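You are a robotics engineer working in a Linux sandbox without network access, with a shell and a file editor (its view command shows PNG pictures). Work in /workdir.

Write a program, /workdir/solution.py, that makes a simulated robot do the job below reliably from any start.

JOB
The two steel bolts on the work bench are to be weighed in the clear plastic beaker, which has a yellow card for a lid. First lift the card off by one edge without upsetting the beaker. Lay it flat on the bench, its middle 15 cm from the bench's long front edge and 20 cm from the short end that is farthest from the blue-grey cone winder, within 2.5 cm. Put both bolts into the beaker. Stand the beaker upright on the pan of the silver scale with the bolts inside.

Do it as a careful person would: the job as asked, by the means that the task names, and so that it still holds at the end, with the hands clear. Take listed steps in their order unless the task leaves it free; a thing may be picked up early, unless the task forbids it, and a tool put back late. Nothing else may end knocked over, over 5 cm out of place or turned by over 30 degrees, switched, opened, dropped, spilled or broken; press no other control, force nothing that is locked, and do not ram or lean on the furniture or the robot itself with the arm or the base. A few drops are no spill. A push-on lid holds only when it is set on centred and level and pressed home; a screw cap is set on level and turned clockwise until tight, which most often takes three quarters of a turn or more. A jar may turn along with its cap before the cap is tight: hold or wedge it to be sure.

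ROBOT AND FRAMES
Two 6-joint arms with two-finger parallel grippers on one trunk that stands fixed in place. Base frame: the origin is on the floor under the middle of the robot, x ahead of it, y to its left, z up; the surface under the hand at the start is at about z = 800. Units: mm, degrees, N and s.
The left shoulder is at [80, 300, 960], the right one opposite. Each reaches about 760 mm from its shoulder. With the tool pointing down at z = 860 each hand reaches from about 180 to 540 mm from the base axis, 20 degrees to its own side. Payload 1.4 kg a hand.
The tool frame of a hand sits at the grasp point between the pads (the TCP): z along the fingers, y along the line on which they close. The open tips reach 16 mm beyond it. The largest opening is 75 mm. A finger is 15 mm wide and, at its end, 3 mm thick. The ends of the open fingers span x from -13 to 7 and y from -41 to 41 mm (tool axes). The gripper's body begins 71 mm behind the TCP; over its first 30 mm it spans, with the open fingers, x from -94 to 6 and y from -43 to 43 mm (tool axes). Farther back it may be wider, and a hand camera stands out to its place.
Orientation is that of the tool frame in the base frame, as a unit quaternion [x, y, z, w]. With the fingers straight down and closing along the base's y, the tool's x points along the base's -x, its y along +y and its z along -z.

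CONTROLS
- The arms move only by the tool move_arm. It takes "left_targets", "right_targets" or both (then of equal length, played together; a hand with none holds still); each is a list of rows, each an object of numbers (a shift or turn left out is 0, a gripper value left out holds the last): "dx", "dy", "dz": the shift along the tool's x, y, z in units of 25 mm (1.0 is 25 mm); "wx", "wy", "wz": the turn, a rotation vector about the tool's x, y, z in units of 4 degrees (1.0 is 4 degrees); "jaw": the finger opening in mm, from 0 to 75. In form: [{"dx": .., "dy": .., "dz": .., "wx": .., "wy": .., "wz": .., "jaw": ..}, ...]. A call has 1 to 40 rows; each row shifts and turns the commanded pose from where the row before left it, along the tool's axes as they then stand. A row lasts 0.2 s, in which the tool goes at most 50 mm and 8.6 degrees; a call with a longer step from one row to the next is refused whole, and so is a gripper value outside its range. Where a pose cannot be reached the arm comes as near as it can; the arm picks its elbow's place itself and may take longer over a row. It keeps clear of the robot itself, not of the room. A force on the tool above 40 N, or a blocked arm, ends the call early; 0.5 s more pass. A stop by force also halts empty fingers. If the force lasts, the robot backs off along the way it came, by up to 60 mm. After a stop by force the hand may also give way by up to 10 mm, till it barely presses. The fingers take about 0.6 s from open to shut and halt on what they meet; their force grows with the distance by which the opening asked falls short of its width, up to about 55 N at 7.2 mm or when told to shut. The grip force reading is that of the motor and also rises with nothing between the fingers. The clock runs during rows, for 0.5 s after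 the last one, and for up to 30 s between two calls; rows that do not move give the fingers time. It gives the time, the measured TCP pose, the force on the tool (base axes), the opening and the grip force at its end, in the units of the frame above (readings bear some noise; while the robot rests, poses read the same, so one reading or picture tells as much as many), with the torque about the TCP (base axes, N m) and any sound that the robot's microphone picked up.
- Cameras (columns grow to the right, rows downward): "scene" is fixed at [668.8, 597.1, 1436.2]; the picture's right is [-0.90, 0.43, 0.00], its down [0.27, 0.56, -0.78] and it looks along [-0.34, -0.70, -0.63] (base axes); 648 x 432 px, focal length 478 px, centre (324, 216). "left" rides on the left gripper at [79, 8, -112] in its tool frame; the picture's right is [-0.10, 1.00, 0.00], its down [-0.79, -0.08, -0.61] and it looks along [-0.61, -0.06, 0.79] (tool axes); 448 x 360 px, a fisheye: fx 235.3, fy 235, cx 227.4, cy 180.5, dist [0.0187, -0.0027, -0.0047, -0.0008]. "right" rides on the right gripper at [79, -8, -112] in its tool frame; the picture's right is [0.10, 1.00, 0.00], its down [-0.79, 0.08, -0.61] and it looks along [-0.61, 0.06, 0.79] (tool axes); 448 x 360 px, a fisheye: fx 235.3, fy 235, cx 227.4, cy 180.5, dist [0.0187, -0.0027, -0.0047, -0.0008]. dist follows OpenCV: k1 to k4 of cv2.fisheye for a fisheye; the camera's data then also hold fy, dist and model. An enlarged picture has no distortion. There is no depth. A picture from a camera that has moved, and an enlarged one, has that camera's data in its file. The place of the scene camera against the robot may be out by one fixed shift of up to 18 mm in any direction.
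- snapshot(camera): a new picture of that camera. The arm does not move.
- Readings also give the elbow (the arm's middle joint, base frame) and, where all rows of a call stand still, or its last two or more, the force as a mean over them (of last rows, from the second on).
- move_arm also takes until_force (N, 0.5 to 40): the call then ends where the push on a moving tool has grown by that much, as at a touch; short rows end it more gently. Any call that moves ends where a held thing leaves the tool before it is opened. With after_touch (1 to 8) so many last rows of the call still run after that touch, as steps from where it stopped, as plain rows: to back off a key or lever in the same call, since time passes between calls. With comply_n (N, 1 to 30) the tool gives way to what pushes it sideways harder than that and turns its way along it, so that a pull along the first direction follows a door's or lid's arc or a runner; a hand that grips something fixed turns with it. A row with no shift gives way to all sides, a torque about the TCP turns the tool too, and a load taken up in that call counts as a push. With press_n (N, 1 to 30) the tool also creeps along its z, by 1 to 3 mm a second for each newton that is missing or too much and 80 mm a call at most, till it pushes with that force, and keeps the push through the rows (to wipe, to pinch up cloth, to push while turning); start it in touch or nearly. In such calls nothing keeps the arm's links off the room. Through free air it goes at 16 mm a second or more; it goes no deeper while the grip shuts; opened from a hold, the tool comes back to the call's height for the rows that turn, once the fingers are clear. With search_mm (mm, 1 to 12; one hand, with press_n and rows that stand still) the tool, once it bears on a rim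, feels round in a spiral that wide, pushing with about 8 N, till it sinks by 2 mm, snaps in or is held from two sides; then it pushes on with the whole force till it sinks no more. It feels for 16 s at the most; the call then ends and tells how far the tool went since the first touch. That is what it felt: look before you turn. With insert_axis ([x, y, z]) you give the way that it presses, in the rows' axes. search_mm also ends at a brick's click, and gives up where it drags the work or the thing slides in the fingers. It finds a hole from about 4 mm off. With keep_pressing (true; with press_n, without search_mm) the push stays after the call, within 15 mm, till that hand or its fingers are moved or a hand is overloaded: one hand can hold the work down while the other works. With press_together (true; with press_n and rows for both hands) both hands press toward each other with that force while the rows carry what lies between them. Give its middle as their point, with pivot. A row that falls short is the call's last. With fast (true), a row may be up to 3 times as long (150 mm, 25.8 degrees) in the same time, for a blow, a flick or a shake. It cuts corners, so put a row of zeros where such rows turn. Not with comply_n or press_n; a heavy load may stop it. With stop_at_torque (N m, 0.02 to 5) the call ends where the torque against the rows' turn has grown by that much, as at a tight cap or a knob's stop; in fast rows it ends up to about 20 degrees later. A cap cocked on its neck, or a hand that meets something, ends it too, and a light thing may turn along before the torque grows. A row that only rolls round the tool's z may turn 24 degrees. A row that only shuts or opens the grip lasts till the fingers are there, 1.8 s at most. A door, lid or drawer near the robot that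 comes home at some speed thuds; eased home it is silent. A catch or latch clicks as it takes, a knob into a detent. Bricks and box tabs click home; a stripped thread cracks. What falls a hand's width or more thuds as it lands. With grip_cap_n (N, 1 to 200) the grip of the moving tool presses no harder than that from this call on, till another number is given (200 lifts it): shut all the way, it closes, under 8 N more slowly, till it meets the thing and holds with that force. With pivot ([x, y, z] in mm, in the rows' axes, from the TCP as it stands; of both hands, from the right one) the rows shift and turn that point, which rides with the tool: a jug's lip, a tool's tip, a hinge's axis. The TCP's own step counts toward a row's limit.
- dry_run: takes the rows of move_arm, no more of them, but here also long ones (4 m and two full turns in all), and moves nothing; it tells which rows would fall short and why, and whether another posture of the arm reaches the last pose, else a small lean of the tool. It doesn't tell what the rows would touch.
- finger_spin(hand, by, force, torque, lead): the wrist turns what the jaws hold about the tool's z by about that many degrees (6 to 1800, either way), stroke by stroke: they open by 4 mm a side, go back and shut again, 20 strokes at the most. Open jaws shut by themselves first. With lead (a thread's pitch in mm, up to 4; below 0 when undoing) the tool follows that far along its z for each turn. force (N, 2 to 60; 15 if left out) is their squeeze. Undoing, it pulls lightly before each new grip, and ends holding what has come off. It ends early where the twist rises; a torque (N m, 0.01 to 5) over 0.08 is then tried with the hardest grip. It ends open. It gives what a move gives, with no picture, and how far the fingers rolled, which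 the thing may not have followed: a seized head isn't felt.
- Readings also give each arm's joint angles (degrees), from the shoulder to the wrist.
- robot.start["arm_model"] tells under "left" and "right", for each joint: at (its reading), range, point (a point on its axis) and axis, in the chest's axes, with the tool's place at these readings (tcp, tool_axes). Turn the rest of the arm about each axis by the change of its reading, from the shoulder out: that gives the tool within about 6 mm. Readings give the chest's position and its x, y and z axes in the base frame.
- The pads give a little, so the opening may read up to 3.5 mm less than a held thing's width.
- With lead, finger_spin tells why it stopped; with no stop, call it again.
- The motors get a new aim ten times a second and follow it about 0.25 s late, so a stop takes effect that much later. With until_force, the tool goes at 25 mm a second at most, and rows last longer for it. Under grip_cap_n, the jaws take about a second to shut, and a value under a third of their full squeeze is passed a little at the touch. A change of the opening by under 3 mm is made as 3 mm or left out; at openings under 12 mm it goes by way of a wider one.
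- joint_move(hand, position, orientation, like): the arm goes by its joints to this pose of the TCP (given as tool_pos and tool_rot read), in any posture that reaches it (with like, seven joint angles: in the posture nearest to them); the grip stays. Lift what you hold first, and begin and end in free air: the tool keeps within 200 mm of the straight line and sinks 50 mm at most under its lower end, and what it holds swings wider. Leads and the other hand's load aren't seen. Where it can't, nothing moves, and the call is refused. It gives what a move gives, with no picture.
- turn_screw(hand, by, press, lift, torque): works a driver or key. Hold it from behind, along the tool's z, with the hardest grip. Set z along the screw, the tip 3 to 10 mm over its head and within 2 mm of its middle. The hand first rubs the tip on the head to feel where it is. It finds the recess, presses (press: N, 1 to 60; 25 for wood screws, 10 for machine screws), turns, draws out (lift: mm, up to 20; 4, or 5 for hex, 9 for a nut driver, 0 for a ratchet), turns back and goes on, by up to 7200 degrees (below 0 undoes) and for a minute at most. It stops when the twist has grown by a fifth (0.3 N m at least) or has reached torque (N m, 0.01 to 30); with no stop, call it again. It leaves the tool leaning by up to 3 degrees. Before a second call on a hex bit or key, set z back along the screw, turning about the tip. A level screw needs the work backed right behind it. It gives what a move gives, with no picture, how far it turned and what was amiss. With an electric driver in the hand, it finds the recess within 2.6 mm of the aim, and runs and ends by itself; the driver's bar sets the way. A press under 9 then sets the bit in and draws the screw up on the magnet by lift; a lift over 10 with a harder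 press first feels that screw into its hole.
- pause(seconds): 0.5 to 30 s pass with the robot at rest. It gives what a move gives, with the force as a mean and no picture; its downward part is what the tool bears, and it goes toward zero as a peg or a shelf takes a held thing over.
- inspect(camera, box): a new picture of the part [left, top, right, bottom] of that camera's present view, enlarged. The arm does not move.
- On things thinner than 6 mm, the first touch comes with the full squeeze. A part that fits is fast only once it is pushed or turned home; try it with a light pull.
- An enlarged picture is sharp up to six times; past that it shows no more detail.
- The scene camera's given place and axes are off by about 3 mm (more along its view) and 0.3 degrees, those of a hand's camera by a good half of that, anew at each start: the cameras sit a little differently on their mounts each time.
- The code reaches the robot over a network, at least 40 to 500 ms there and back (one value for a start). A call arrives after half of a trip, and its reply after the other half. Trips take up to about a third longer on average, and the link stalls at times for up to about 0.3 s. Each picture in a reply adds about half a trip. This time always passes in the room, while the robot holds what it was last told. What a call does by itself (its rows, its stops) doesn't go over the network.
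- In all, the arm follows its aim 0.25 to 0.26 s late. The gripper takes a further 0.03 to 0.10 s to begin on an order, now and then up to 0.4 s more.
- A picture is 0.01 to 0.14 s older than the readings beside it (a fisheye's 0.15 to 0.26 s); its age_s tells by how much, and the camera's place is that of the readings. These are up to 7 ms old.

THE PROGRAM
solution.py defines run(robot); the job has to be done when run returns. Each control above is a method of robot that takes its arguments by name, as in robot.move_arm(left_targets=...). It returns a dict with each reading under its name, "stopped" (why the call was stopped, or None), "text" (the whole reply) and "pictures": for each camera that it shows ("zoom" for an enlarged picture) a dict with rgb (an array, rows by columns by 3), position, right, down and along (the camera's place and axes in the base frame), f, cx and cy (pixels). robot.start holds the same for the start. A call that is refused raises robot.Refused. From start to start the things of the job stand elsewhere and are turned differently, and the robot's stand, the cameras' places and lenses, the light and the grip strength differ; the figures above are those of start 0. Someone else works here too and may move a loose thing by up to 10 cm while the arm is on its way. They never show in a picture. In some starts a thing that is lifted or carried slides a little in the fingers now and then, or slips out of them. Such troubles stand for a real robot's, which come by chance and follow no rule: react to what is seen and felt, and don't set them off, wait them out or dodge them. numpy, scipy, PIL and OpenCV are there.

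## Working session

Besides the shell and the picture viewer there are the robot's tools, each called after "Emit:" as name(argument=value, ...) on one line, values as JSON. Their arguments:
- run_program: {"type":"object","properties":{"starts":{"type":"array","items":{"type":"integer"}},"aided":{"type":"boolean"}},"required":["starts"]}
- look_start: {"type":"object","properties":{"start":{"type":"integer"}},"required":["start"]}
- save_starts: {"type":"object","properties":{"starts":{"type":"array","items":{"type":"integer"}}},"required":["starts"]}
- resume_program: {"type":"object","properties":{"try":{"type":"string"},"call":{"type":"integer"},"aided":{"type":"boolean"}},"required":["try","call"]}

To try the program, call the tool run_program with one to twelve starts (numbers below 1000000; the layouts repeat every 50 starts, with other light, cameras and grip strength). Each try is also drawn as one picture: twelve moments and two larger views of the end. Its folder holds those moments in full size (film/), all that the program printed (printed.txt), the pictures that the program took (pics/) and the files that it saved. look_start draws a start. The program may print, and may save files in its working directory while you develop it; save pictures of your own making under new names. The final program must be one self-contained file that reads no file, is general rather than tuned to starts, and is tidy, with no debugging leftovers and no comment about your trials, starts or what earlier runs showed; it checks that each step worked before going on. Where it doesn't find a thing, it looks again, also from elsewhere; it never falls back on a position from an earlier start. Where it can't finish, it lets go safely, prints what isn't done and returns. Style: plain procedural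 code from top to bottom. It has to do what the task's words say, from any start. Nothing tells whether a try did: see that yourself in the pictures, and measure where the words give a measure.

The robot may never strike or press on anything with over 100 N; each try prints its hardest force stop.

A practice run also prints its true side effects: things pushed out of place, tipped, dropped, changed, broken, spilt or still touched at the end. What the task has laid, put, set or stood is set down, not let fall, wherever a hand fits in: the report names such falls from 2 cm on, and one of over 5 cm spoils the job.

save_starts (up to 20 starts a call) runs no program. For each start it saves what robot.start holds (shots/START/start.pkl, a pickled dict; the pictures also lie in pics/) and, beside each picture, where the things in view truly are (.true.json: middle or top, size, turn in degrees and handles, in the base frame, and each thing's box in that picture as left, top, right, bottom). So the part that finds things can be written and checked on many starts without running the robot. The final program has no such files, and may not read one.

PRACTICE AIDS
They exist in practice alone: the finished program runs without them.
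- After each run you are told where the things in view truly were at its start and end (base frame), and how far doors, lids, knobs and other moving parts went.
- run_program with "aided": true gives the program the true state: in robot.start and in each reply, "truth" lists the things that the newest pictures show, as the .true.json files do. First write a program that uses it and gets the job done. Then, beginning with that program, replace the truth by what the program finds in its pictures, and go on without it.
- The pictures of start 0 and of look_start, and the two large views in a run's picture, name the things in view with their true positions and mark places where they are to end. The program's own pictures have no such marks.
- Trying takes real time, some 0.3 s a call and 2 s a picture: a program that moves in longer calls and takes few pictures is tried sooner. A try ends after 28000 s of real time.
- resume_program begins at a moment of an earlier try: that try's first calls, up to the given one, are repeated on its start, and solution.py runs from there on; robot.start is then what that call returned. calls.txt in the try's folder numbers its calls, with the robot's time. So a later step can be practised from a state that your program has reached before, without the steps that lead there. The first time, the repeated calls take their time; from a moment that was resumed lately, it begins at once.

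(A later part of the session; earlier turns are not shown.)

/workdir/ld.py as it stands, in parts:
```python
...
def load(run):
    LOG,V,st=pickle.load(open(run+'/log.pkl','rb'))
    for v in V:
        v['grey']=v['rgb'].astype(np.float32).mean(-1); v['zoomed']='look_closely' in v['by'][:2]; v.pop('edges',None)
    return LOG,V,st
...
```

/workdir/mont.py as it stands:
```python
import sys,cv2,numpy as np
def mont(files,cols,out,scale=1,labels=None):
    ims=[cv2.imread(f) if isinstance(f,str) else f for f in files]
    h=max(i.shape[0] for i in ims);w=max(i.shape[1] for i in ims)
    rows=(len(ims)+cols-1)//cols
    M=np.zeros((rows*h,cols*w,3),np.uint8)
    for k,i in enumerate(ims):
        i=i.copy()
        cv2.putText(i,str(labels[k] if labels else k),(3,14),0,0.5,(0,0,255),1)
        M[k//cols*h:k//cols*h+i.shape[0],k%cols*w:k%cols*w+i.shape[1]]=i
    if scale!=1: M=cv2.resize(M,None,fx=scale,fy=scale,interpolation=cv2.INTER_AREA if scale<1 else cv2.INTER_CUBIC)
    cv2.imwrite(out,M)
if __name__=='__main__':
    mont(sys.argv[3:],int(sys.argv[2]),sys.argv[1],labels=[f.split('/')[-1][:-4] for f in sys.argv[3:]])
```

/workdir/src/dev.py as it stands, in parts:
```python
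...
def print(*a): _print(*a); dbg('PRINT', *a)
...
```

Emit:
run_program(starts=[25,26,27,28], aided=true)

```text
start 25: the program ran to its end; ended at 548 s after 440 calls; force stops 0; side effects: record card was dropped, not set down; batch record card was let fall 13 cm into its place; picture: runs/019_start25/film.png
truly, at the start (base frame, mm): batch record card middle [503.0, 11.0, 886.0], turned 56.0 degrees; work bench top top [470.0, 400.0, 800.0], turned -90.0 degrees; steel bolt middle [321.0, 23.0, 813.0], turned -13.0 degrees; measuring beaker middle [503.0, 11.0, 843.0], turned 56.0 degrees; steel bolt middle [466.0, 124.0, 813.0], turned 9.0 degrees; bench scale pan top [458.0, 250.0, 818.0], turned -90.0 degrees; bench scale middle [440.0, 250.0, 809.0], turned -90.0 degrees; bench scale tare button middle [354.0, 195.0, 819.0], slid to -0.0 (shut 0.0, open 2.0); quilt swatch middle [610.0, 260.0, 808.0]; thickness gauge needle middle [626.0, 447.0, 935.0], turned to 298.8 degrees (shut -5.0, open 305.0); gauge plunger middle [660.0, 450.0, 983.0], slid to 49.8 (shut 0.0, open 50.0); nearly empty cone middle [610.0, 640.0, 884.0], turned 50.0 degrees; sponge middle [760.0, 90.0, 816.0]; print button middle [823.0, 198.0, 897.0], slid to -0.0 (shut 0.0, open 5.0)
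truly, at the end (base frame, mm): batch record card middle [408.0, -139.0, 801.0], turned 50.0 degrees; work bench top top [470.0, 400.0, 800.0], turned -90.0 degrees; steel bolt middle [448.0, 252.0, 829.0], turned -93.0 degrees; measuring beaker middle [456.0, 253.0, 861.0], turned 85.0 degrees; steel bolt middle [472.0, 249.0, 835.0], turned -8.0 degrees; bench scale pan top [458.0, 250.0, 818.0], turned -90.0 degrees; bench scale tare button middle [354.0, 195.0, 819.0], slid to -0.0 (shut 0.0, open 2.0); bench scale middle [440.0, 250.0, 809.0], turned -90.0 degrees; quilt swatch middle [610.0, 260.0, 808.0]; gauge plunger middle [660.0, 450.0, 983.0], slid to 49.8 (shut 0.0, open 50.0)
truly, parts that move: bench scale tare button slides from 0 (shut) to 2 (open) mm: -0 at the start, -0 to -0 on the way, -0 at the end; thickness gauge needle turns from -5 (shut) to 305 (open) degrees: 298.8 at the start, 298.8 to 298.8 on the way, 298.8 at the end; gauge plunger slides from 0 (shut) to 50 (open) mm: 49.8 at the start, 49.8 to 49.8 on the way, 49.8 at the end; print button slides from 0 (shut) to 5 (open) mm: -0 at the start, -0 to -0 on the way, -0 at the end
Looking again: injected
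Looking again: injected
Looking again: injected
Not done: card laid at its place

start 26: the program ran to its end; ended at 578 s after 436 calls; force stops 0; side effects: record card was dropped, not set down; record card doesn't lie flat; batch record card was let fall 11 cm into its place; picture: runs/019_start26/film.png
truly, at the start (base frame, mm): batch record card middle [425.0, -4.0, 886.0], turned 60.0 degrees; work bench top top [570.0, 300.0, 800.0], turned -90.0 degrees; steel bolt middle [415.0, -135.0, 813.0], turned -10.0 degrees; measuring beaker middle [425.0, -4.0, 843.0], turned 60.0 degrees; steel bolt middle [521.0, -122.0, 813.0], turned -163.0 degrees; bench scale pan top [558.0, 150.0, 818.0], turned -90.0 degrees; bench scale middle [540.0, 150.0, 809.0], turned -90.0 degrees; bench scale tare button middle [454.0, 95.0, 819.0], slid to -0.0 (shut 0.0, open 2.0); thickness gauge needle middle [726.0, 347.0, 935.0], turned to 298.8 degrees (shut -5.0, open 305.0); quilt swatch middle [710.0, 160.0, 808.0]; gauge plunger middle [760.0, 350.0, 983.0], slid to 49.8 (shut 0.0, open 50.0); nearly empty cone middle [710.0, 540.0, 884.0], turned 50.0 degrees; quilt swatch middle [470.0, 700.0, 811.0]
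truly, at the end (base frame, mm): batch record card middle [455.0, -37.0, 836.0], turned 42.0 degrees; work bench top top [570.0, 300.0, 800.0], turned -90.0 degrees; steel bolt middle [415.0, -135.0, 813.0], turned -10.0 degrees; measuring beaker middle [425.0, -4.0, 843.0], turned 60.0 degrees; steel bolt middle [521.0, -122.0, 813.0], turned -163.0 degrees; bench scale pan top [558.0, 150.0, 818.0], turned -90.0 degrees; quilt swatch middle [470.0, 700.0, 811.0]
truly, parts that move: bench scale tare button slides from 0 (shut) to 2 (open) mm: -0 at the start, -0 to -0 on the way, -0 at the end; thickness gauge needle turns from -5 (shut) to 305 (open) degrees: 298.8 at the start, 298.8 to 298.8 on the way, 298.8 at the end; gauge plunger slides from 0 (shut) to 50 (open) mm: 49.8 at the start, 49.8 to 49.8 on the way, 49.8 at the end; winder switch turns from 0 (shut) to 60 (open) degrees: 0 at the start, 0 to 0 on the way, 0 at the end
Looking again: injected
Looking again: the card was not found
Looking again: the card was not found
Looking again: the card was not found
Looking again: the card was not found
Looking again: the card was not found
Looking again: the card was not found
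Not done: card laid at its place
Not done: both bolts in the beaker
Not done: beaker on the scale

start 27: the program ran to its end; ended at 785 s after 712 calls; force stops 0; side effects: oil beaker is still touched; record card was dropped, not set down; batch record card was let fall 13 cm into its place; picture: runs/019_start27/film.png
truly, at the start (base frame, mm): batch record card middle [422.0, 49.0, 886.0], turned -52.0 degrees; work bench top top [520.0, 350.0, 800.0], turned -90.0 degrees; steel bolt middle [508.0, -92.0, 813.0], turned -127.0 degrees; measuring beaker middle [422.0, 49.0, 843.0], turned -52.0 degrees; steel bolt middle [384.0, -60.0, 813.0], turned 68.0 degrees; bench scale pan top [508.0, 200.0, 818.0], turned -90.0 degrees; bench scale middle [490.0, 200.0, 809.0], turned -90.0 degrees; bench scale tare button middle [404.0, 145.0, 819.0], slid to -0.0 (shut 0.0, open 2.0); quilt swatch middle [660.0, 210.0, 808.0]; thickness gauge needle middle [676.0, 397.0, 935.0], turned to 298.8 degrees (shut -5.0, open 305.0); gauge plunger middle [710.0, 400.0, 983.0], slid to 49.8 (shut 0.0, open 50.0); nearly empty cone middle [660.0, 590.0, 884.0], turned 50.0 degrees
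truly, at the end (base frame, mm): batch record card middle [439.0, -191.0, 801.0], turned -100.0 degrees; work bench top top [520.0, 350.0, 800.0], turned -90.0 degrees; steel bolt middle [240.0, 330.0, 911.0], turned -75.0 degrees; measuring beaker middle [242.0, 338.0, 941.0], turned -18.0 degrees; steel bolt middle [232.0, 341.0, 909.0], turned 151.0 degrees; bench scale pan top [508.0, 200.0, 818.0], turned -90.0 degrees; bench scale tare button middle [404.0, 145.0, 819.0], slid to -0.0 (shut 0.0, open 2.0); bench scale middle [490.0, 200.0, 809.0], turned -90.0 degrees; thickness gauge needle middle [676.0, 397.0, 935.0], turned to 298.8 degrees (shut -5.0, open 305.0); quilt swatch middle [660.0, 210.0, 808.0]; gauge plunger middle [710.0, 400.0, 983.0], slid to 49.8 (shut 0.0, open 50.0)
truly, parts that move: bench scale tare button slides from 0 (shut) to 2 (open) mm: -0 at the start, -0 to -0 on the way, -0 at the end; thickness gauge needle turns from -5 (shut) to 305 (open) degrees: 298.8 at the start, 298.8 to 298.8 on the way, 298.8 at the end; gauge plunger slides from 0 (shut) to 50 (open) mm: 49.8 at the start, 49.8 to 49.8 on the way, 49.8 at the end; print button slides from 0 (shut) to 5 (open) mm: -0 at the start, -0 to -0 on the way, -0 at the end
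Looking again: injected
Looking again: injected
Looking again: stopped in row 6 (left hand): the held thing left the tool; the commanded pose is now the measured one
Looking again: the beaker was not found upright
Looking again: the beaker was not found upright
Looking again: the beaker was not found upright
Looking again: the beaker was not found upright
Looking again: the beaker was not found upright
Looking again: the beaker was not found upright
Not done: beaker on the scale

start 28: the program ran to its end; ended at 1669 s after 1305 calls; force stops 0; side effects: record card doesn't lie flat; picture: runs/019_start28/film.png
truly, at the start (base frame, mm): batch record card middle [444.0, -52.0, 886.0], turned 11.0 degrees; work bench top top [520.0, 300.0, 800.0], turned -90.0 degrees; steel bolt middle [476.0, -126.0, 813.0], turned 179.0 degrees; measuring beaker middle [444.0, -52.0, 843.0], turned 11.0 degrees; steel bolt middle [364.0, -170.0, 813.0], turned -124.0 degrees; bench scale pan top [508.0, 150.0, 818.0], turned -90.0 degrees; bench scale middle [490.0, 150.0, 809.0], turned -90.0 degrees; bench scale tare button middle [404.0, 95.0, 819.0], slid to -0.0 (shut 0.0, open 2.0); thickness gauge needle middle [676.0, 347.0, 935.0], turned to 298.8 degrees (shut -5.0, open 305.0); quilt swatch middle [660.0, 160.0, 808.0]; gauge plunger middle [710.0, 350.0, 983.0], slid to 49.8 (shut 0.0, open 50.0); nearly empty cone middle [660.0, 540.0, 884.0], turned 50.0 degrees; quilt swatch middle [420.0, 700.0, 811.0]
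truly, at the end (base frame, mm): batch record card middle [480.0, -245.0, 816.0], turned -62.0 degrees; work bench top top [520.0, 300.0, 800.0], turned -90.0 degrees; steel bolt middle [531.0, -279.0, 813.0], turned 162.0 degrees; measuring beaker middle [504.0, 152.0, 861.0], turned 33.0 degrees; steel bolt middle [516.0, 155.0, 829.0], turned -161.0 degrees; bench scale pan top [508.0, 150.0, 818.0], turned -90.0 degrees; bench scale tare button middle [404.0, 95.0, 819.0], slid to -0.0 (shut 0.0, open 2.0); bench scale middle [490.0, 150.0, 809.0], turned -90.0 degrees; thickness gauge needle middle [676.0, 347.0, 935.0], turned to 298.8 degrees (shut -5.0, open 305.0); quilt swatch middle [420.0, 700.0, 811.0]; gauge plunger middle [710.0, 350.0, 983.0], slid to 49.8 (shut 0.0, open 50.0)
truly, parts that move: bench scale tare button slides from 0 (shut) to 2 (open) mm: -0 at the start, -0 to -0 on the way, -0 at the end; thickness gauge needle turns from -5 (shut) to 305 (open) degrees: 298.8 at the start, 298.8 to 298.8 on the way, 298.8 at the end; gauge plunger slides from 0 (shut) to 50 (open) mm: 49.8 at the start, 49.8 to 49.8 on the way, 49.8 at the end; print button slides from 0 (shut) to 5 (open) mm: -0 at the start, -0 to -0 on the way, -0 at the end; printer lid turns from 0 (shut) to 105 (open) degrees: -0 at the start, -0 to -0 on the way, -0 at the end
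Looking again: injected
Looking again: injected
Looking again: no hand can bring a bolt to the beaker
Looking again: no hand can bring a bolt to the beaker
Looking again: no hand can bring a bolt to the beaker
Looking again: no hand can bring a bolt to the beaker
Looking again: no hand can bring a bolt to the beaker
Looking again: no hand can bring a bolt to the beaker
Looking again: no hand can bring a bolt to the beaker
Looking again: no hand can bring a bolt to the beaker
Looking again: no hand can bring a bolt to the beaker
Looking again: injected
Not done: card laid at its place
Not done: both bolts in the beaker
```

```bash
cd /workdir; for s in 25 27 28; do echo == $s; grep "INJECT\|card off\|press\|slid\|STOP\|bolt plan\|beaker off\|in place\|hold beaker\|find card" runs/019_start$s/notes.txt | cut -c1-100 | uniq -f1 | head -34; done; python3 - <<'E'
from ld import *
LOG,V,st=load('runs/019_start27')
k=[i for i,l in enumerate(LOG) if l[2].get('stopped')][0]
for i in range(k-1,k+9):
    n,a,r=LOG[i]; print(i+1,n,len(a.get('left_targets',[])),[x.get('jaw') for x in a.get('left_targets',[]) if 'jaw' in x],r['time'],r['left_tool_pos'],r['left_width'],r['left_grip_force'])
E
```

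```text
== 25
[6] find card scene 1.0 [509.3   7.9 885.3  55.5]
[38] find card scene 1.0 [504.1   9.5 885.3  55.9]
[38] card off goal [113.4 161.   85.3]
[47] card in place scene 1.0 [0. 0. 0. 0.]
[56] INJECT drop
[65] find card scene 1.0 [ 418.  -128.1  800.    49.9]
[65] card off goal [27.3 23.4  0. ]
[76] card in place scene 1.0 [0.8 0.  0.  0. ]
[78] press [-1.4, -0.4, 9.8] [-0.5 -0.2 -0.6]
[79] slid [3.9, 3.4, 3.7] [18.4 11.1 -0.6]
[85] find card scene 1.0 [ 412.1 -137.8  800.    49.5]
[85] card off goal [21.3 13.7  0. ]
[96] card in place scene 1.0 [ 0.  -0.5  0.   0. ]
[98] press [0.4, 0.1, 9.3] [ 0.5  0.1 -0.8]
[99] slid [4.1, 2.4, 3.9] [19.  11.6 -0.6]
[105] find card scene 1.0 [ 410.2 -138.9  800.    49.5]
[105] card off goal [19.4 12.6  0. ]
[116] card in place scene 0.99 [-0.5 -1.   0.   0.4]
[118] press [-0.9, -1.7, 7.9] [-1.2  0.1 -0.7]
[119] slid [3.6, 3.3, 3.5] [16.8 11.2 -0.8]
[125] find card scene 1.0 [ 409.2 -140.1  800.    49.9]
[125] card off goal [18.4 11.4  0. ]
[136] card in place scene 1.0 [ 0.8 -0.2  0.   0.4]
[138] press [1.7, 0.0, 8.9] [-0.5  1.3 -0.9]
[139] slid [4.5, 3.8, 4.4] [16.8 11.3 -0.6]
[145] find card scene 1.0 [ 408.7 -140.8  800.    49.9]
[145] card off goal [18.  10.7  0. ]
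[156] card in place scene 1.0 [0.5 0.2 0.  0. ]
[158] press [1.0, 0.2, 8.9] [-0.4  0.4 -0.8]
[159] slid [4.2, 3.3, 3.1] [16.2  9.5 -0.6]
[165] find card scene 1.0 [ 408.6 -140.6  800.    49.9]
[165] card off goal [17.8 10.9  0. ]
[176] card in place scene 1.0 [ 0.5 -0.5  0.   0. ]
[178] press [-0.2, 0.2, 9.5] [-0.3 -0.6 -0.7]
== 27
[6] find card scene 1.0 [417.   53.  885.3 127.5]
[38] find card scene 1.0 [423.4  49.  885.3 127.9]
[38] card off goal [-20.3 252.4  85.3]
[47] card in place scene 0.55 [ 0.2  1.5  0.  -0.8]
[49] card in place right 1.0 [-1.   2.5  0.  -0.8]
[58] INJECT drop
[67] find card scene 1.0 [ 417.1 -170.8  800.    80.2]
[67] card off goal [-26.6  32.6   0. ]
[78] card in place scene 0.94 [ 0.5  0.5  0.  -0.4]
[80] press [0.9, 0.8, 7.0] [-1.1 -0.4 -1.1]
[81] slid [-4.0, 1.3, 5.2] [-2.6  8.7 -0.9]
[87] find card scene 0.9 [ 440.8 -192.2  800.    79.9]
[87] card off goal [-3.  11.2  0. ]
[95] bolt plan right [511.3 -94.2 800. ] None
[103] INJECT drop
[118] bolt plan left [397.  -84.4 800. ] None
[150] bolt plan left [386.8 -62.  800. ] None
[189] beaker off pan [ -81.3 -154.4  -18. ]
[206] hold beaker 67.3
[210] beaker slide 0.0 0.33 0.14
[210] INJECT beaker 0.57
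[211] STOP stopped in row 6 (left hand): the held thing left the tool; the commanded pose is now the
[712] find card scene 0.9 [ 440.8 -191.7  800.    80.2]
[712] card off goal [-3.  11.7  0. ]
== 28
[6] find card scene 1.0 [459.7 -56.3 885.3  10.5]
[32] find card scene 1.0 [459.6 -56.6 885.3  10.5]
[38] find card scene 1.0 [445.7 -52.3 885.3  10.5]
[38] card off goal [  2.5 199.2  85.3]
[49] card in place scene 1.0 [0.  0.  0.  0.4]
[57] INJECT drop
[66] find card scene 0.68 [ 404.3 -130.5  800.     6.8]
[66] card off goal [-38.9 121.    0. ]
[199] card in place scene 0.6 [0.  0.2 0.  0. ]
[208] press [-3.2, -2.3, 15.6] [3.3 0.1 9.2]
[209] slid [-4.3, 3.3, 7.0] [17.5 17.   8. ]
[215] find card scene 0.67 [ 488.7 -246.1  800.   114. ]
[215] card off goal [45.5  5.4  0. ]
[320] card in place scene 0.64 [-0.2  0.   0.  -0.4]
[329] press [-5.0, -0.4, 11.8] [ 0.5 -0.7 12.4]
[330] slid [7.1, 0.5, 6.3] [32.2  4.1  9.7]
[336] find card scene 0.68 [ 483.7 -248.3  800.   112.9]
[336] card off goal [40.6  3.1  0. ]
[363] card in place scene 0.67 [-0.5  0.2  0.   0.4]
[372] press [1.3, 0.3, 14.1] [ 0.3 -0.2 11.5]
[373] slid [4.6, -0.7, 4.0] [30.6  2.2  9.6]
[379] find card scene 0.69 [ 481.5 -248.   800.   112.5]
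[379] card off goal [38.4  3.4  0. ]
[410] card in place scene 0.68 [ 0.  -0.3  0.  -1.1]
[419] press [-1.1, 0.8, 12.9] [ 0.7 -0.2 11. ]
[420] slid [4.4, 1.3, 5.4] [32.   2.6  9.9]
[426] find card scene 0.69 [ 478.3 -247.7  800.   111. ]
[426] card off goal [35.2  3.7  0. ]
[457] card in place scene 0.68 [ 0.8 -0.8  0.   0. ]
[466] press [0.4, 0.4, 12.6] [ 0.3 -0.3 10.2]
[467] slid [4.6, 0.5, 5.4] [31.7  3.9 10.2]
[473] find card scene 0.7 [ 477.  -248.2  800.   109.9]
[473] card off goal [33.8  3.2  0. ]
[504] card in place scene 0.68 [0.  0.  0.  0.4]Traceback (most recent call last):
  File "<stdin>", line 5, in <module>
KeyError: 'time'
```

```bash
cd /workdir && cat mk.sh && wc -l src/*.py && cat src/a_head.py src/b_arm.py
```

```text
cd /workdir/src; cat [a-h]_*.py y_state.py $1 dev.py > ../solution.py
   60 src/a_head.py
  310 src/b_arm.py
  155 src/c_cam.py
  201 src/d_card.py
   43 src/dev.py
  121 src/e_shapes.py
  190 src/f_afind.py
  131 src/f_cardwork.py
  102 src/g_plan.py
   31 src/inj.py
    7 src/t1.py
   95 src/t2.py
   95 src/t3.py
   18 src/t4.py
   17 src/y_state.py
  259 src/z_job.py
 1835 total
"""Weigh two bolts in a beaker: card off and laid down, bolts in, beaker onto the scale.

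All places are in the base frame, in mm and degrees. `st` is the one dict that holds the
robot, its last readings, the calibration and where the things were last seen.
"""
import functools
import itertools

import cv2
import numpy as np
from scipy import ndimage
from scipy.optimize import least_squares
from scipy.spatial.transform import Rotation

# The things of the job.
BENCH_Z = 800.0
CARD_HALF = np.array([63.5, 38.0])
CARD_THICK = 2.0
CARD_GOAL = np.array([150.0, 200.0])  # from the front edge and from the right short end
CARD_CREEP = 8.0  # by which the card slides on as it is let down
BEAKER_HEIGHT = 85.3
RIM_RADIUS = 34.3
FOOT_RADIUS = 28.5
RIM_Z = BENCH_Z + BEAKER_HEIGHT
BOLT_COUNT = 2
BOLT_LENGTH = 26.0
HEAD_HEIGHT = 6.4
HEAD_CORNER = 9.7
SHANK_RADIUS = 5.0
SCALE_HALF = np.array([110.0, 85.0])
SCALE_Z = BENCH_Z + 18.0
PAN_OFFSET = 18.0  # from the scale's middle, away from its display
HELD_WIDTH = {"card": (0.8, 4.0), "bolt": (4.5, 21.0), "beaker": (58.0, 73.0)}
SURE_BOLT = 0.54  # the score from which no better candidate is looked for
CARD_TOLERANCE, PAN_TOLERANCE = 15.0, 25.0
CARRY_Z = BENCH_Z + 40.0  # of the beaker's foot
SLIDE_PRESS = 12.0  # how far below the card the soft arm is aimed to press on it

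# The arms.
SIDE = {"left": 1.0, "right": -1.0}
UPPER_ARM, FOREARM, FOREARM_BEND, WRIST_LINK = 264.0, 252.2, 13.76, 74.0
WRIST_TO_TCP = np.array([44.0, 0.0, 166.4])
JOINT_LOW = np.array([-140.0, -88.0, 26.0, -88.0, -88.0, -118.0])
JOINT_HIGH = np.array([140.0, 118.0, 175.0, 88.0, 88.0, 118.0])
HOME_JOINTS = np.array([0.0, 26.8, 93.2, 60.0, 0.0, 0.0])
JOINT_FRICTION = np.array([0.17, 0.62, 0.38, 0.3, 0.27, 0.2])  # by which a joint trails its aim
WRIST_SAG = 0.0025  # degrees for each mm of lever that the hand's weight has on a wrist joint
SHOULDER_PLAY = 0.14
TRUNK_CORNER = np.array([140.0, 850.0])  # x and z of the front top edge of the arms' beam
UP = np.array([0.0, 0.0, 1.0])

# A finger in slices: tool z, the x of its slanted edge, its thickness.
FINGER = np.array([[16, -3, 3], [0, -18, 5.5], [-15, -32, 8], [-35, -53, 16],
                   [-45, -70, 21], [-55, -94, 27], [-72, -94, 30]], float)
FINGER_STRAIGHT_X = 7.0
FINGER_END = np.array([2.0, 0.0, 16.0])
BOLT_JAW, SLIDE_JAW, FULL_JAW = 30.0, 35.0, 75.0
FINGERTIP = np.array([5.4, 1.7, 15.0])  # the corner that the hand's camera sees; y from the pad


# ---------------------------------------------------------------- geometry

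def rot_x(angle):
    c, s = np.cos(np.radians(angle)), np.sin(np.radians(angle))
    return np.array([[1, 0, 0], [0, c, -s], [0, s, c]])


def rot_y(angle):
    c, s = np.cos(np.radians(angle)), np.sin(np.radians(angle))
    return np.array([[c, 0, s], [0, 1, 0], [-s, 0, c]])


def rot_z(angle):
    c, s = np.cos(np.radians(angle)), np.sin(np.radians(angle))
    return np.array([[c, -s, 0], [s, c, 0], [0, 0, 1]])


def rot_vector(degrees):
    return Rotation.from_rotvec(np.radians(degrees)).as_matrix()


def turn_between(first, second):
    """The rotation vector, in the first frame's axes, that turns it into the second."""
    return np.degrees(Rotation.from_matrix(first.T @ second).as_rotvec())


def at_height(point, z):
    return np.array([point[0], point[1], z], float)


def flat_distance(a, b):
    return np.linalg.norm(np.asarray(a)[..., :2] - np.asarray(b)[..., :2], axis=-1)


def outside_rectangle(points, middle, yaw, half, corner=0.0):
    """Signed distance of points from the outline of a level rectangle with round corners."""
    local = np.abs((points[..., :2] - middle[:2]) @ rot_z(yaw)[:2, :2]) - (half - corner)
    return np.linalg.norm(np.maximum(local, 0), axis=-1) + np.minimum(local.max(-1), 0) - corner


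def tool_axes(heading, tilt, roll=0.0):
    """A tool that points down, tilted out toward the heading, then rolled about its z."""
    return rot_z(heading) @ rot_y(180 - tilt) @ rot_z(roll)


def raised(pose, rise):
    return pose[0] + UP * rise, pose[1]


def shifted(pose, shift):
    return pose[0] + shift, pose[1]


def backed(pose, distance):
    """The pose drawn back from where the fingers point, rising a little on the way."""
    ahead = at_height(pose[1][:, 2], 0.0) / np.linalg.norm(pose[1][:2, 2])
    return shifted(pose, distance * (UP / 4 - ahead))


# ---------------------------------------------------------------- the arms

def shoulder(hand):
    return np.array([60.0, 300.0 * SIDE[hand], 960.0])


def heading_to(hand, point):
    dx, dy = np.asarray(point)[:2] - shoulder(hand)[:2]
    return np.degrees(np.arctan2(dy, dx))


def forward(hand, q):
    """The tool's place and axes at these joint angles, and the elbow's and wrist's places."""
    turn = rot_z(q[0])
    elbow = shoulder(hand) + turn @ ([20, 0, 0] + rot_y(q[1])[:, 2] * UPPER_ARM)
    knuckle = elbow + turn @ rot_y(q[1] + q[2] - FOREARM_BEND)[:, 2] * FOREARM
    link = turn @ rot_y(q[1] + q[2] + q[3])
    wrist = knuckle + link[:, 2] * WRIST_LINK
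    axes = link @ rot_x(q[4]) @ rot_z(q[5])
    return wrist + axes @ WRIST_TO_TCP, axes, (elbow, knuckle, wrist, link)


def inverse(hand, place, axes):
    """The joint angles for a tool pose; out of reach, the elbow comes out straight."""
    wrist = place - axes @ WRIST_TO_TCP - shoulder(hand)
    heading = np.degrees(np.arctan2(wrist[1], wrist[0]))
    local = rot_z(-heading) @ axes
    pitch = np.degrees(np.arctan2(local[0, 2], local[2, 2])) % 360
    yaw = -np.degrees(np.arcsin(np.clip(local[1, 2], -1, 1)))
    rest = (rot_y(pitch) @ rot_x(yaw)).T @ local
    out = np.hypot(wrist[0], wrist[1]) - 20 - WRIST_LINK * np.sin(np.radians(pitch))
    rise = wrist[2] - WRIST_LINK * np.cos(np.radians(pitch))
    bend = np.arccos(np.clip((out ** 2 + rise ** 2 - UPPER_ARM ** 2 - FOREARM ** 2)
                             / (2 * UPPER_ARM * FOREARM), -1, 1))
    lean = np.degrees(np.arctan2(out, rise)
                      - np.arctan2(FOREARM * np.sin(bend), UPPER_ARM + FOREARM * np.cos(bend)))
    elbow = np.degrees(bend) + FOREARM_BEND
    return np.array([heading, lean, elbow, pitch - lean - elbow, yaw,
                     np.degrees(np.arctan2(rest[1, 0], rest[0, 0]))])


def true_pose(hand, q, errors, lag=0.0):
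    """Where the tool truly is at these motor angles.

    errors: six joint offsets, then a shift; the offsets' shift at the home pose is taken out.
    """
    place, axes, (_, knuckle, wrist, link) = forward(hand, q)
    weight = place + axes @ [-40, 0, -110]
    bent = q + errors[:6]
    bent[0] += SHOULDER_PLAY * lag
    bent[3] += WRIST_SAG * np.cross(UP, weight - knuckle) @ link[:, 1]
    bent[4] += WRIST_SAG * np.cross(UP, weight - wrist) @ link[:, 0]
    place, axes, _ = forward(hand, bent)
    at_home = forward(hand, HOME_JOINTS + errors[:6])[0] - forward(hand, HOME_JOINTS)[0]
    return place - at_home + errors[6:9], axes


def motor_angles(st, hand, place, axes):
    """The motor angles that truly bring the tool to this pose."""
    errors = st["errors"][hand]
    at_home = forward(hand, HOME_JOINTS + errors[:6])[0] - forward(hand, HOME_JOINTS)[0]
    wanted = inverse(hand, place + at_home - errors[6:9], axes)
    q = wanted - errors[:6]
    got = true_pose(hand, q, errors)
    return q + wanted - inverse(hand, got[0] + at_home - errors[6:9], got[1])


def reach_room(st, hand, poses):
    """The least room, in degrees, to the joints' ends; 2 mm to the robot itself count as one."""
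    room = np.inf
    for pose in poses:
        q = motor_angles(st, hand, *pose)
        _, _, (_, knuckle, wrist, _) = forward(hand, q)
        points = hand_cloud(*pose, 75)
        to_trunk = min(np.linalg.norm(np.maximum(part[:, ::2] - TRUNK_CORNER, 0), axis=1).min() - radius
                       for part, radius in ((points, 14), (np.array([knuckle, wrist]), 66)))
        to_other_arm = (points[:, 1] * SIDE[hand]).min() + 255
        room = min(room, (q - JOINT_LOW).min(), (JOINT_HIGH - q).min(), 75 + SIDE[hand] * q[0],
                   to_trunk / 2, to_other_arm / 2)
    return room


def read_pose(reply, hand):
    return (np.array(reply[hand + "_tool_pos"], float),
            Rotation.from_quat(reply[hand + "_tool_rot"]).as_matrix())


def read_joints(st, hand):
    """The motor angles, and to which side the first joint trails its aim (-1 to 1)."""
    a, side = st["reply"][hand + "_joint angles"], SIDE[hand]
    q = np.array([-side * a[0], a[1], a[3], a[4], side * (90 - a[5]), -side * a[6]])
    fine = inverse(hand, *read_pose(st["reply"], hand))
    q = fine if np.abs(fine - q).max() < 1.5 else q
    return q, np.tanh((q[0] - st["aim"][hand][0]) / 0.1)


def tool_pose(st, hand):
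    q, lag = read_joints(st, hand)
    return true_pose(hand, q, st["errors"][hand], lag)


def finger_points(jaw):
    """Points on the outer faces and edges of both fingers, in the tool frame."""
    points = []
    for z in np.arange(16.0, -73.0, -4.0):
        edge, thick = (np.interp(-z, -FINGER[:, 0], FINGER[:, k]) for k in (1, 2))
        for x in np.linspace(edge, FINGER_STRAIGHT_X, 2 + int(-edge / 25)):
            points += [[x, side * (jaw / 2 + thick), z] for side in (-1, 1)]
    return np.array(points)


def hand_points(jaw):
    """Points on the fingers, the rails, the motor and the camera, in the tool frame."""
    rails = itertools.product((-94, -60, -25, 7), (-47, 0, 47), (-72, -97))
    motor = itertools.product((-76, -44, -12), (-30, 0, 30), (-125, -160))
    camera = itertools.product((30, 72, 104), (-24, 24), (-106, -140))
    return np.vstack([finger_points(jaw), list(rails), list(motor), list(camera)])


HAND_POINTS = {jaw: hand_points(jaw) for jaw in range(0, 80, 5)}


def hand_cloud(place, axes, jaw):
    return place + HAND_POINTS[int(5 * round(jaw / 5))] @ axes.T


def gap_to_things(points, things):
    """The least distance from points to things given as upright cylinders (x, y, radius, top)."""
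    gap = np.inf
    for x, y, radius, top in things:
        gap = min(gap, np.maximum(flat_distance(points, (x, y)) - radius, points[:, 2] - top).min())
    return gap


def arm_gap(st, hand, pose, jaw, things):
    """How far the hand and wrist stay from the things and from the scale."""
    _, _, (elbow, knuckle, wrist, _) = forward(hand, motor_angles(st, hand, *pose))
    joints = np.array([wrist, knuckle, (knuckle + elbow) / 2])
    points = hand_cloud(*pose, jaw)
    gap = min(gap_to_things(points, things), gap_to_things(joints, things) - 48,
              joints[:, 2].min() - 48 - BENCH_Z)
    if st["scale"] is not None:
        beside = outside_rectangle(points, st["scale"], st["scale"][2], SCALE_HALF)
        gap = min(gap, np.maximum(beside, points[:, 2] - SCALE_Z - 3).min())
    return gap


# ---------------------------------------------------------------- motion

class Interrupted(Exception):
    """A step cannot go on: a move ended early, or a check did not hold."""


def play(st, hand, joint_path, jaw=None, **options):
    """Aims the arm at each of these motor angles in turn."""
    place, axes, _ = forward(hand, st["aim"][hand])
    rows = []
    for q in joint_path:
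        next_place, next_axes, _ = forward(hand, q)
        shift, turn = axes.T @ (next_place - place), turn_between(axes, next_axes)
        parts = int(max(np.linalg.norm(shift) / 48, np.linalg.norm(turn) / 8.4)) + 1
        for part in range(parts):
            values = np.r_[rot_vector(turn * part / parts).T @ shift / 25, turn / 4] / parts
            rows.append(dict(zip(("dx", "dy", "dz", "wx", "wy", "wz"), values.tolist())))
        place, axes = next_place, next_axes
    if jaw is not None:
        st["jaw"][hand] = rows[0]["jaw"] = float(jaw)
    st["parked"][hand] = False
    for first in range(0, len(rows), 40):
        reply = st["robot"].move_arm(**{hand + "_targets": rows[first:first + 40]}, **options)
        st["reply"] = reply
        if reply["stopped"] or "out of reach" in reply["text"]:
            st["aim"][hand] = read_joints(st, hand)[0]
            raise Interrupted(reply["stopped"] or "a pose was out of reach")
    st["aim"][hand] = np.array(joint_path[-1])


def straight_poses(start, end, step, turn_step=6.0):
    turn = turn_between(start[1], end[1])
    count = int(max(np.linalg.norm(end[0] - start[0]) / step, np.linalg.norm(turn) / turn_step)) + 1
    return [(start[0] + (end[0] - start[0]) * t, start[1] @ rot_vector(turn * t))
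            for t in np.arange(1, count + 1) / count]


def follow(st, hand, poses):
    """Moves through true tool poses; each joint's aim leads by its friction, the way it turns."""
    q, lag = read_joints(st, hand)
    lead = np.clip(st["aim"][hand] - q, -2.2 * JOINT_FRICTION, 2.2 * JOINT_FRICTION)
    slack = np.eye(6)[0] * SHOULDER_PLAY
    q, path = q + slack * lag, []
    for pose in poses:
        wanted = motor_angles(st, hand, *pose)
        lead += (np.sign(wanted - q) * JOINT_FRICTION - lead) * (1 - np.exp(-np.abs(wanted - q) / 0.6))
        path.append(wanted + lead + slack * np.tanh(lead[0] / 0.1))
        q = wanted
    play(st, hand, path)


def settle(st, hand, pose, within):
    """Works off what the joints' friction has left between the tool and a pose."""
    for _ in range(7):
        if np.linalg.norm(tool_pose(st, hand)[0] - pose[0]) < within:
            return
        follow(st, hand, [pose])


def move_line(st, hand, pose, step=15.0, within=np.inf):
    """A straight move, in rows of this step, corrected till the tool is that near."""
    follow(st, hand, straight_poses(tool_pose(st, hand), pose, step))
    settle(st, hand, pose, within)


def travel(st, hand, pose, floor=RIM_Z + 20, jaw=None, step=30.0):
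    """A long move by the joints, with the hand and a held card over the floor height on the way."""
    points = HAND_POINTS[int(5 * round(max(st["jaw"][hand], jaw or 0.0) / 5))]
    points = np.vstack([points, st["card_corners"]]) if st["jaw"][hand] == 0 else points
    start, end = st["aim"][hand], motor_angles(st, hand, *pose)
    count = int(np.abs(end - start).max() / 2) + 2
    poses = [true_pose(hand, start + (end - start) * t, st["errors"][hand])
             for t in np.linspace(0, 1, count)]
    lifted = [raised(p, max(0.0, floor - p[0][2] - (points @ p[1][2]).min())) for p in poses]
    corners = [poses[0]] + lifted + [poses[-1]]
    fine = [p for a, b in zip(corners, corners[1:]) for p in straight_poses(a, b, 5.0, 1.5)]
    path, last = [], poses[0]
    for p in fine[:-1]:
        if np.linalg.norm(p[0] - last[0]) > step - 5 or np.linalg.norm(turn_between(last[1], p[1])) > 6:
            path.append(np.clip(motor_angles(st, hand, *p), JOINT_LOW, JOINT_HIGH))
            last = p
    play(st, hand, path + [end], jaw)


def set_jaw(st, hand, jaw, force=None):
    """Opens or shuts the fingers, waits for them and returns the opening."""
    options = {} if force is None else {"grip_cap_n": force}
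    play(st, hand, [st["aim"][hand]] * (8 if force else 3), jaw, **options)
    return st["reply"][hand + "_width"]


def park(st, but=None):
    """Draws the hands up and back, out of the scene camera's and the working hand's way."""
    for hand in SIDE:
        if hand != but and not st["parked"][hand]:
            travel(st, hand, (np.array([265.0, 340.0 * SIDE[hand], 975.0]), tool_axes(0, 0)),
                   RIM_Z + 25, step=45.0)
            st["parked"][hand] = True


def nearest_hands(place):
    return sorted(SIDE, key=lambda hand: flat_distance(place, shoulder(hand)))
```

```bash
cd /workdir && cat src/y_state.py && cat src/z_job.py | head -420
```

```text
def new_state(robot):
    start = robot.start
    st = {"robot": robot, "reply": start, "lenses": {},
          "aim": {hand: inverse(hand, *read_pose(start, hand)) for hand in SIDE},
          "jaw": {hand: start[hand + "_width"] for hand in SIDE},
          "parked": {hand: False for hand in SIDE},
          "errors": {"left": np.zeros(15), "right": np.zeros(15), "scene": np.zeros(6)},
          "bench": None, "card": None, "beaker": None, "scale": None, "bolts": [],
          "bolts_in": 0, "doubted": [], "card_touched": False, "card_corners": np.zeros((0, 3)), "way_out": None}
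    for camera in ("scene", "left", "right"):
        lens = st["lenses"][camera] = make_view(st, camera, start["pictures"][camera])
        if camera != "scene":
            place, axes = lens["tool"]
            lens["mount"] = (axes.T @ (lens["pose"][0] - place), axes.T @ lens["pose"][1])
    return st




# ---------------------------------------------------------------- the actions

def go_through(st, hand, stages, step=8.0):
    """For each (pose, opening) in turn: sets the fingers, then moves straight to the pose."""
    for pose, jaw in stages:
        if jaw != st["jaw"][hand]:
            set_jaw(st, hand, jaw)
        move_line(st, hand, pose, step, 2.0)


def note_way_out(st, hand, back_out=(), put_back=()):
    """Notes the stages that get an empty hand out from here, and those that put its load back."""
    st["way_out"] = hand, back_out, put_back


def withdraw(st):
    """After an action broke off: puts back what the hand still holds, and backs out."""
    hand, stages, put_back = st["way_out"]
    st["way_out"], st["reply"] = None, st["robot"].pause(seconds=1.5)
    if put_back and st["jaw"][hand] == 0 and st["reply"][hand + "_width"] > HELD_WIDTH["card"][0]:
        travel(st, hand, put_back[0][0], RIM_Z + 30, step=15.0)
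        stages = put_back
    st["card_corners"] = np.zeros((0, 3))
    go_through(st, hand, stages)


def check_hold(st, hand, thing):
    """Breaks off unless the shut fingers stand as wide as the thing is."""
    least, most = HELD_WIDTH[thing]
    dbg('hold', thing, st["reply"][hand + "_width"])
    if not least < st["reply"][hand + "_width"] < most:
        raise Interrupted("the %s is not in the fingers" % thing)


def carry_card(st, hand, picking, jaw, laying):
    """Pinches the card by an edge, lifts it off the beaker and lays it down."""
    before, on, lifted = picking
    back_out = [(before, jaw), (raised(before, 70), jaw)]
    put_back = [(raised(lifted, 45), 0), (on, 0)] + back_out
    park(st, but=hand)
    travel(st, hand, raised(before, 70), RIM_Z + 15, jaw)
    if not card_in_place(st, hand):
        raise Interrupted("the card is no longer where it was")
    note_way_out(st, hand, back_out)
    st["card_touched"] = True
    move_line(st, hand, before, within=2.0)
    move_line(st, hand, on, 8.0, 1.5)
    set_jaw(st, hand, 0, 20)
    check_hold(st, hand, "card")
    move_line(st, hand, lifted, 6.0)
    check_hold(st, hand, "card")
    note_way_out(st, hand, put_back=put_back)
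    corners = st["card"][:3] + card_outline(None, st["card"][3])[:, 0]
    st["card_corners"] = (corners - on[0]) @ on[1]
    move_line(st, hand, raised(lifted, 45), 12.0)
    check_hold(st, hand, "card")
    travel(st, hand, raised(laying[0][0], 80), step=20.0)
    check_hold(st, hand, "card")
    move_line(st, hand, laying[0][0], within=2.0)
    check_hold(st, hand, "card")
    st["card_corners"] = np.zeros((0, 3))
    note_way_out(st, hand, laying[-1:])
    go_through(st, hand, laying[1:])
    st["way_out"] = None


def slide_card(st, hand, poses):
    """Sets both fingertips on the card where it lies, and slides it along the bench."""
    park(st, but=hand)
    travel(st, hand, raised(poses[0], 90), jaw=SLIDE_JAW)
    if not card_in_place(st, hand):
        raise Interrupted("the card is no longer where it was")
    move_line(st, hand, raised(poses[0], 8), within=2.0)
    move_line(st, hand, raised(poses[0], -SLIDE_PRESS), 3.0)
    dbg('press', st["reply"][hand + "_ft_force"], tool_pose(st, hand)[0] - poses[0][0])
    follow(st, hand, [raised(pose, -SLIDE_PRESS) for a, b in zip(poses, poses[1:])
                      for pose in straight_poses(a, b, 6.0)])
    dbg('slid', st["reply"][hand + "_ft_force"], tool_pose(st, hand)[0] - poses[-1][0])
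    move_line(st, hand, raised(tool_pose(st, hand), 30), 6.0)


def pick_bolt(st, hand, bolt, grasp):
    """Takes a bolt by its shank and lifts it higher than the beaker."""
    park(st, but=hand)
    travel(st, hand, raised(grasp, 85), RIM_Z + 15, BOLT_JAW)
    move_line(st, hand, raised(grasp, 35), within=2.0)
    shift = sight_bolt(st, hand, bolt)
    if shift is None:
        raise Interrupted("the bolt is no longer where it was")
    grasp = shifted(grasp, shift)
    back_out = [(raised(grasp, 85), BOLT_JAW)]
    note_way_out(st, hand, back_out)
    move_line(st, hand, grasp, 8.0, 1.2)
    set_jaw(st, hand, 0, 20)
    check_hold(st, hand, "bolt")
    note_way_out(st, hand, put_back=[(raised(grasp, 105), 0), (grasp, 0)] + back_out)
    move_line(st, hand, raised(grasp, 105))
    check_hold(st, hand, "bolt")


def aim_into_beaker(st, hand):
    """Brings the held bolt over the beaker's mouth; returns the pose to let it go in."""
    for _ in range(3):
        release = plan_bolt_release(st, hand, st["beaker"])
        if release is None:
            break
        over = raised(release[1], 82)
        park(st, but=hand)
        travel(st, hand, over, RIM_Z + 30)
        settle(st, hand, over, 1.5)
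        check_hold(st, hand, "bolt")
        shift = sight_beaker(st, hand)
        if shift is not None:
            return shifted(release[1], shift)
        find_beaker(st)
    raise Interrupted("this hand cannot bring the bolt over the beaker")


def put_bolt_in(st, hand):
    """Lowers the held bolt into the beaker and lets it go."""
    inside = aim_into_beaker(st, hand)
    move_line(st, hand, raised(inside, 65), 8.0, 1.5)
    check_hold(st, hand, "bolt")
    move_line(st, hand, raised(inside, 15), 8.0, 1.5)
    move_line(st, hand, raised(inside, 8 * st["bolts_in"]), 5.0, 1.2)
    set_jaw(st, hand, round(st["reply"][hand + "_width"] + 7))
    st["bolts_in"], st["way_out"] = st["bolts_in"] + 1, None
    move_line(st, hand, raised(inside, 82), 10.0)


def carry_beaker(st, hand, target):
    """Takes the beaker from the side and stands it at the target."""
    origin = st["beaker"]
    _, grip, landing = plan_beaker_carry(st, hand, origin, target)
    park(st, but=hand)
    travel(st, hand, raised(backed(grip, 45), 35), RIM_Z + 12, FULL_JAW)
    move_line(st, hand, backed(grip, 45), within=1.5)
    shift = sight_beaker(st, hand)
    if shift is None or np.linalg.norm(shift) > 10:
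        raise Interrupted("the beaker is no longer where it was")
    grip, origin = shifted(grip, shift), origin + shift
    back_out = [(backed(grip, 45), FULL_JAW)]
    note_way_out(st, hand, back_out)
    move_line(st, hand, backed(grip, 22), 8.0, 1.0)
    move_line(st, hand, grip, 6.0, 1.5)
    set_jaw(st, hand, 0, 12)
    check_hold(st, hand, "beaker")
    note_way_out(st, hand, put_back=[(raised(grip, CARRY_Z - origin[2]), 0), (grip, 0)] + back_out)
    move_line(st, hand, raised(grip, CARRY_Z - origin[2]), 6.0, 5.0)
    check_hold(st, hand, "beaker")
    slide = beaker_slide(st, hand, origin + tool_pose(st, hand)[0] - grip[0])
    if slide > 7:
        note_way_out(st, hand, [(raised(grip, slide - 2), 0), (raised(backed(grip, 45), slide), FULL_JAW)])
        raise Interrupted("the beaker slid in the fingers")
    move_line(st, hand, raised(landing, CARRY_Z - target[2] + slide), 9.0, 6.0)
    check_hold(st, hand, "beaker")
    note_way_out(st, hand, [(backed(landing, 45), FULL_JAW)])
    st["beaker"] = target
    move_line(st, hand, raised(landing, 8), 6.0)
    move_line(st, hand, raised(landing, -1), 3.0, 2.0)
    go_through(st, hand, [(backed(landing, 45), FULL_JAW)], 6.0)
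    st["way_out"] = None


# ---------------------------------------------------------------- the steps of the job
# Each looks, and returns True if its part of the job holds; else it takes one action toward it.

def survey_step(st):
    if st["bench"] is None:
        calibrate(st)
    find_scale(st)
    return True


def card_step(st):
    find_card(st)
    on_beaker = st["card"][2] == RIM_Z
    dbg('card off goal', st["card"][:3] - card_goal(st))
    if not on_beaker and flat_distance(st["card"], card_goal(st)) < CARD_TOLERANCE:
        return True
    if not on_beaker:
        find_beaker(st)
    elif not st["card_touched"]:
        st["beaker"] = at_height(st["card"], BENCH_Z)
    find_bolts(st)
    plan = plan_card(st) if on_beaker else plan_card_slide(st)
    if plan is None:
        raise Interrupted("no hand can bring the card to its place")
    (carry_card if on_beaker else slide_card)(st, *plan)
    return False


def bolts_step(st):
    find_beaker(st)
    find_bolts(st)
    if not st["bolts"]:
        return True
    plans = [(plan_bolt(st, bolt), bolt) for bolt in st["bolts"]]
    staging = None if all(plan for plan, _ in plans) else plan_staging(st)
    if staging:
        carry_beaker(st, *staging)
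        return False
    if not any(plan for plan, _ in plans):
        plans = [(plan_bolt(dict(st, bolts=[bolt]), bolt), bolt) for bolt in st["bolts"]]
    plans = [(plan, bolt) for plan, bolt in plans if plan]
    if not plans:
        raise Interrupted("no hand can bring a bolt to the beaker")
    (_, hand, grasp), bolt = min(plans, key=lambda option: option[0][0])
    dbg('bolt plan', hand, bolt['place'], bolt['axis'])
    pick_bolt(st, hand, bolt, grasp)
    put_bolt_in(st, hand)
    st["bolts"] = [other for other in st["bolts"] if other is not bolt]
    return False


def beaker_step(st):
    find_scale(st)
    find_beaker(st)
    pan = pan_middle(st)
    dbg('beaker off pan', st["beaker"] - pan)
    if st["beaker"][2] == SCALE_Z and flat_distance(st["beaker"], pan) < PAN_TOLERANCE:
        return True
    plans = [(plan[0], hand) for hand in SIDE for plan in [plan_beaker_carry(st, hand, st["beaker"], pan)] if plan]
    move = (min(plans)[1], pan) if plans else plan_staging(st)
    if move is None:
        raise Interrupted("no hand can bring the beaker to the scale")
    carry_beaker(st, *move)
    return False


def work_at(st, step, rounds):
    """Repeats a step till it holds, backing out and looking anew after any trouble."""
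    for _ in range(rounds):
        try:
            if st["way_out"]:
                withdraw(st)
            if step(st):
                return True
        except (Interrupted, st["robot"].Refused) as trouble:
            print("Looking again:", trouble)
    return False


def run(robot):
    st = new_state(robot)
    done = {"card laid at its place": False, "both bolts in the beaker": False, "beaker on the scale": False}
    if work_at(st, survey_step, 4):
        done["card laid at its place"] = work_at(st, card_step, 7)
        if st["card"][2] != RIM_Z:
            work_at(st, bolts_step, 12)
            done["both bolts in the beaker"] = st["bolts_in"] == BOLT_COUNT
            done["beaker on the scale"] = work_at(st, beaker_step, 7)
            done["card laid at its place"] = work_at(st, card_step, 4)
    work_at(st, lambda state: park(state) is None, 2)
    for part, holds in done.items():
        if not holds:
            print("Not done:", part)
```

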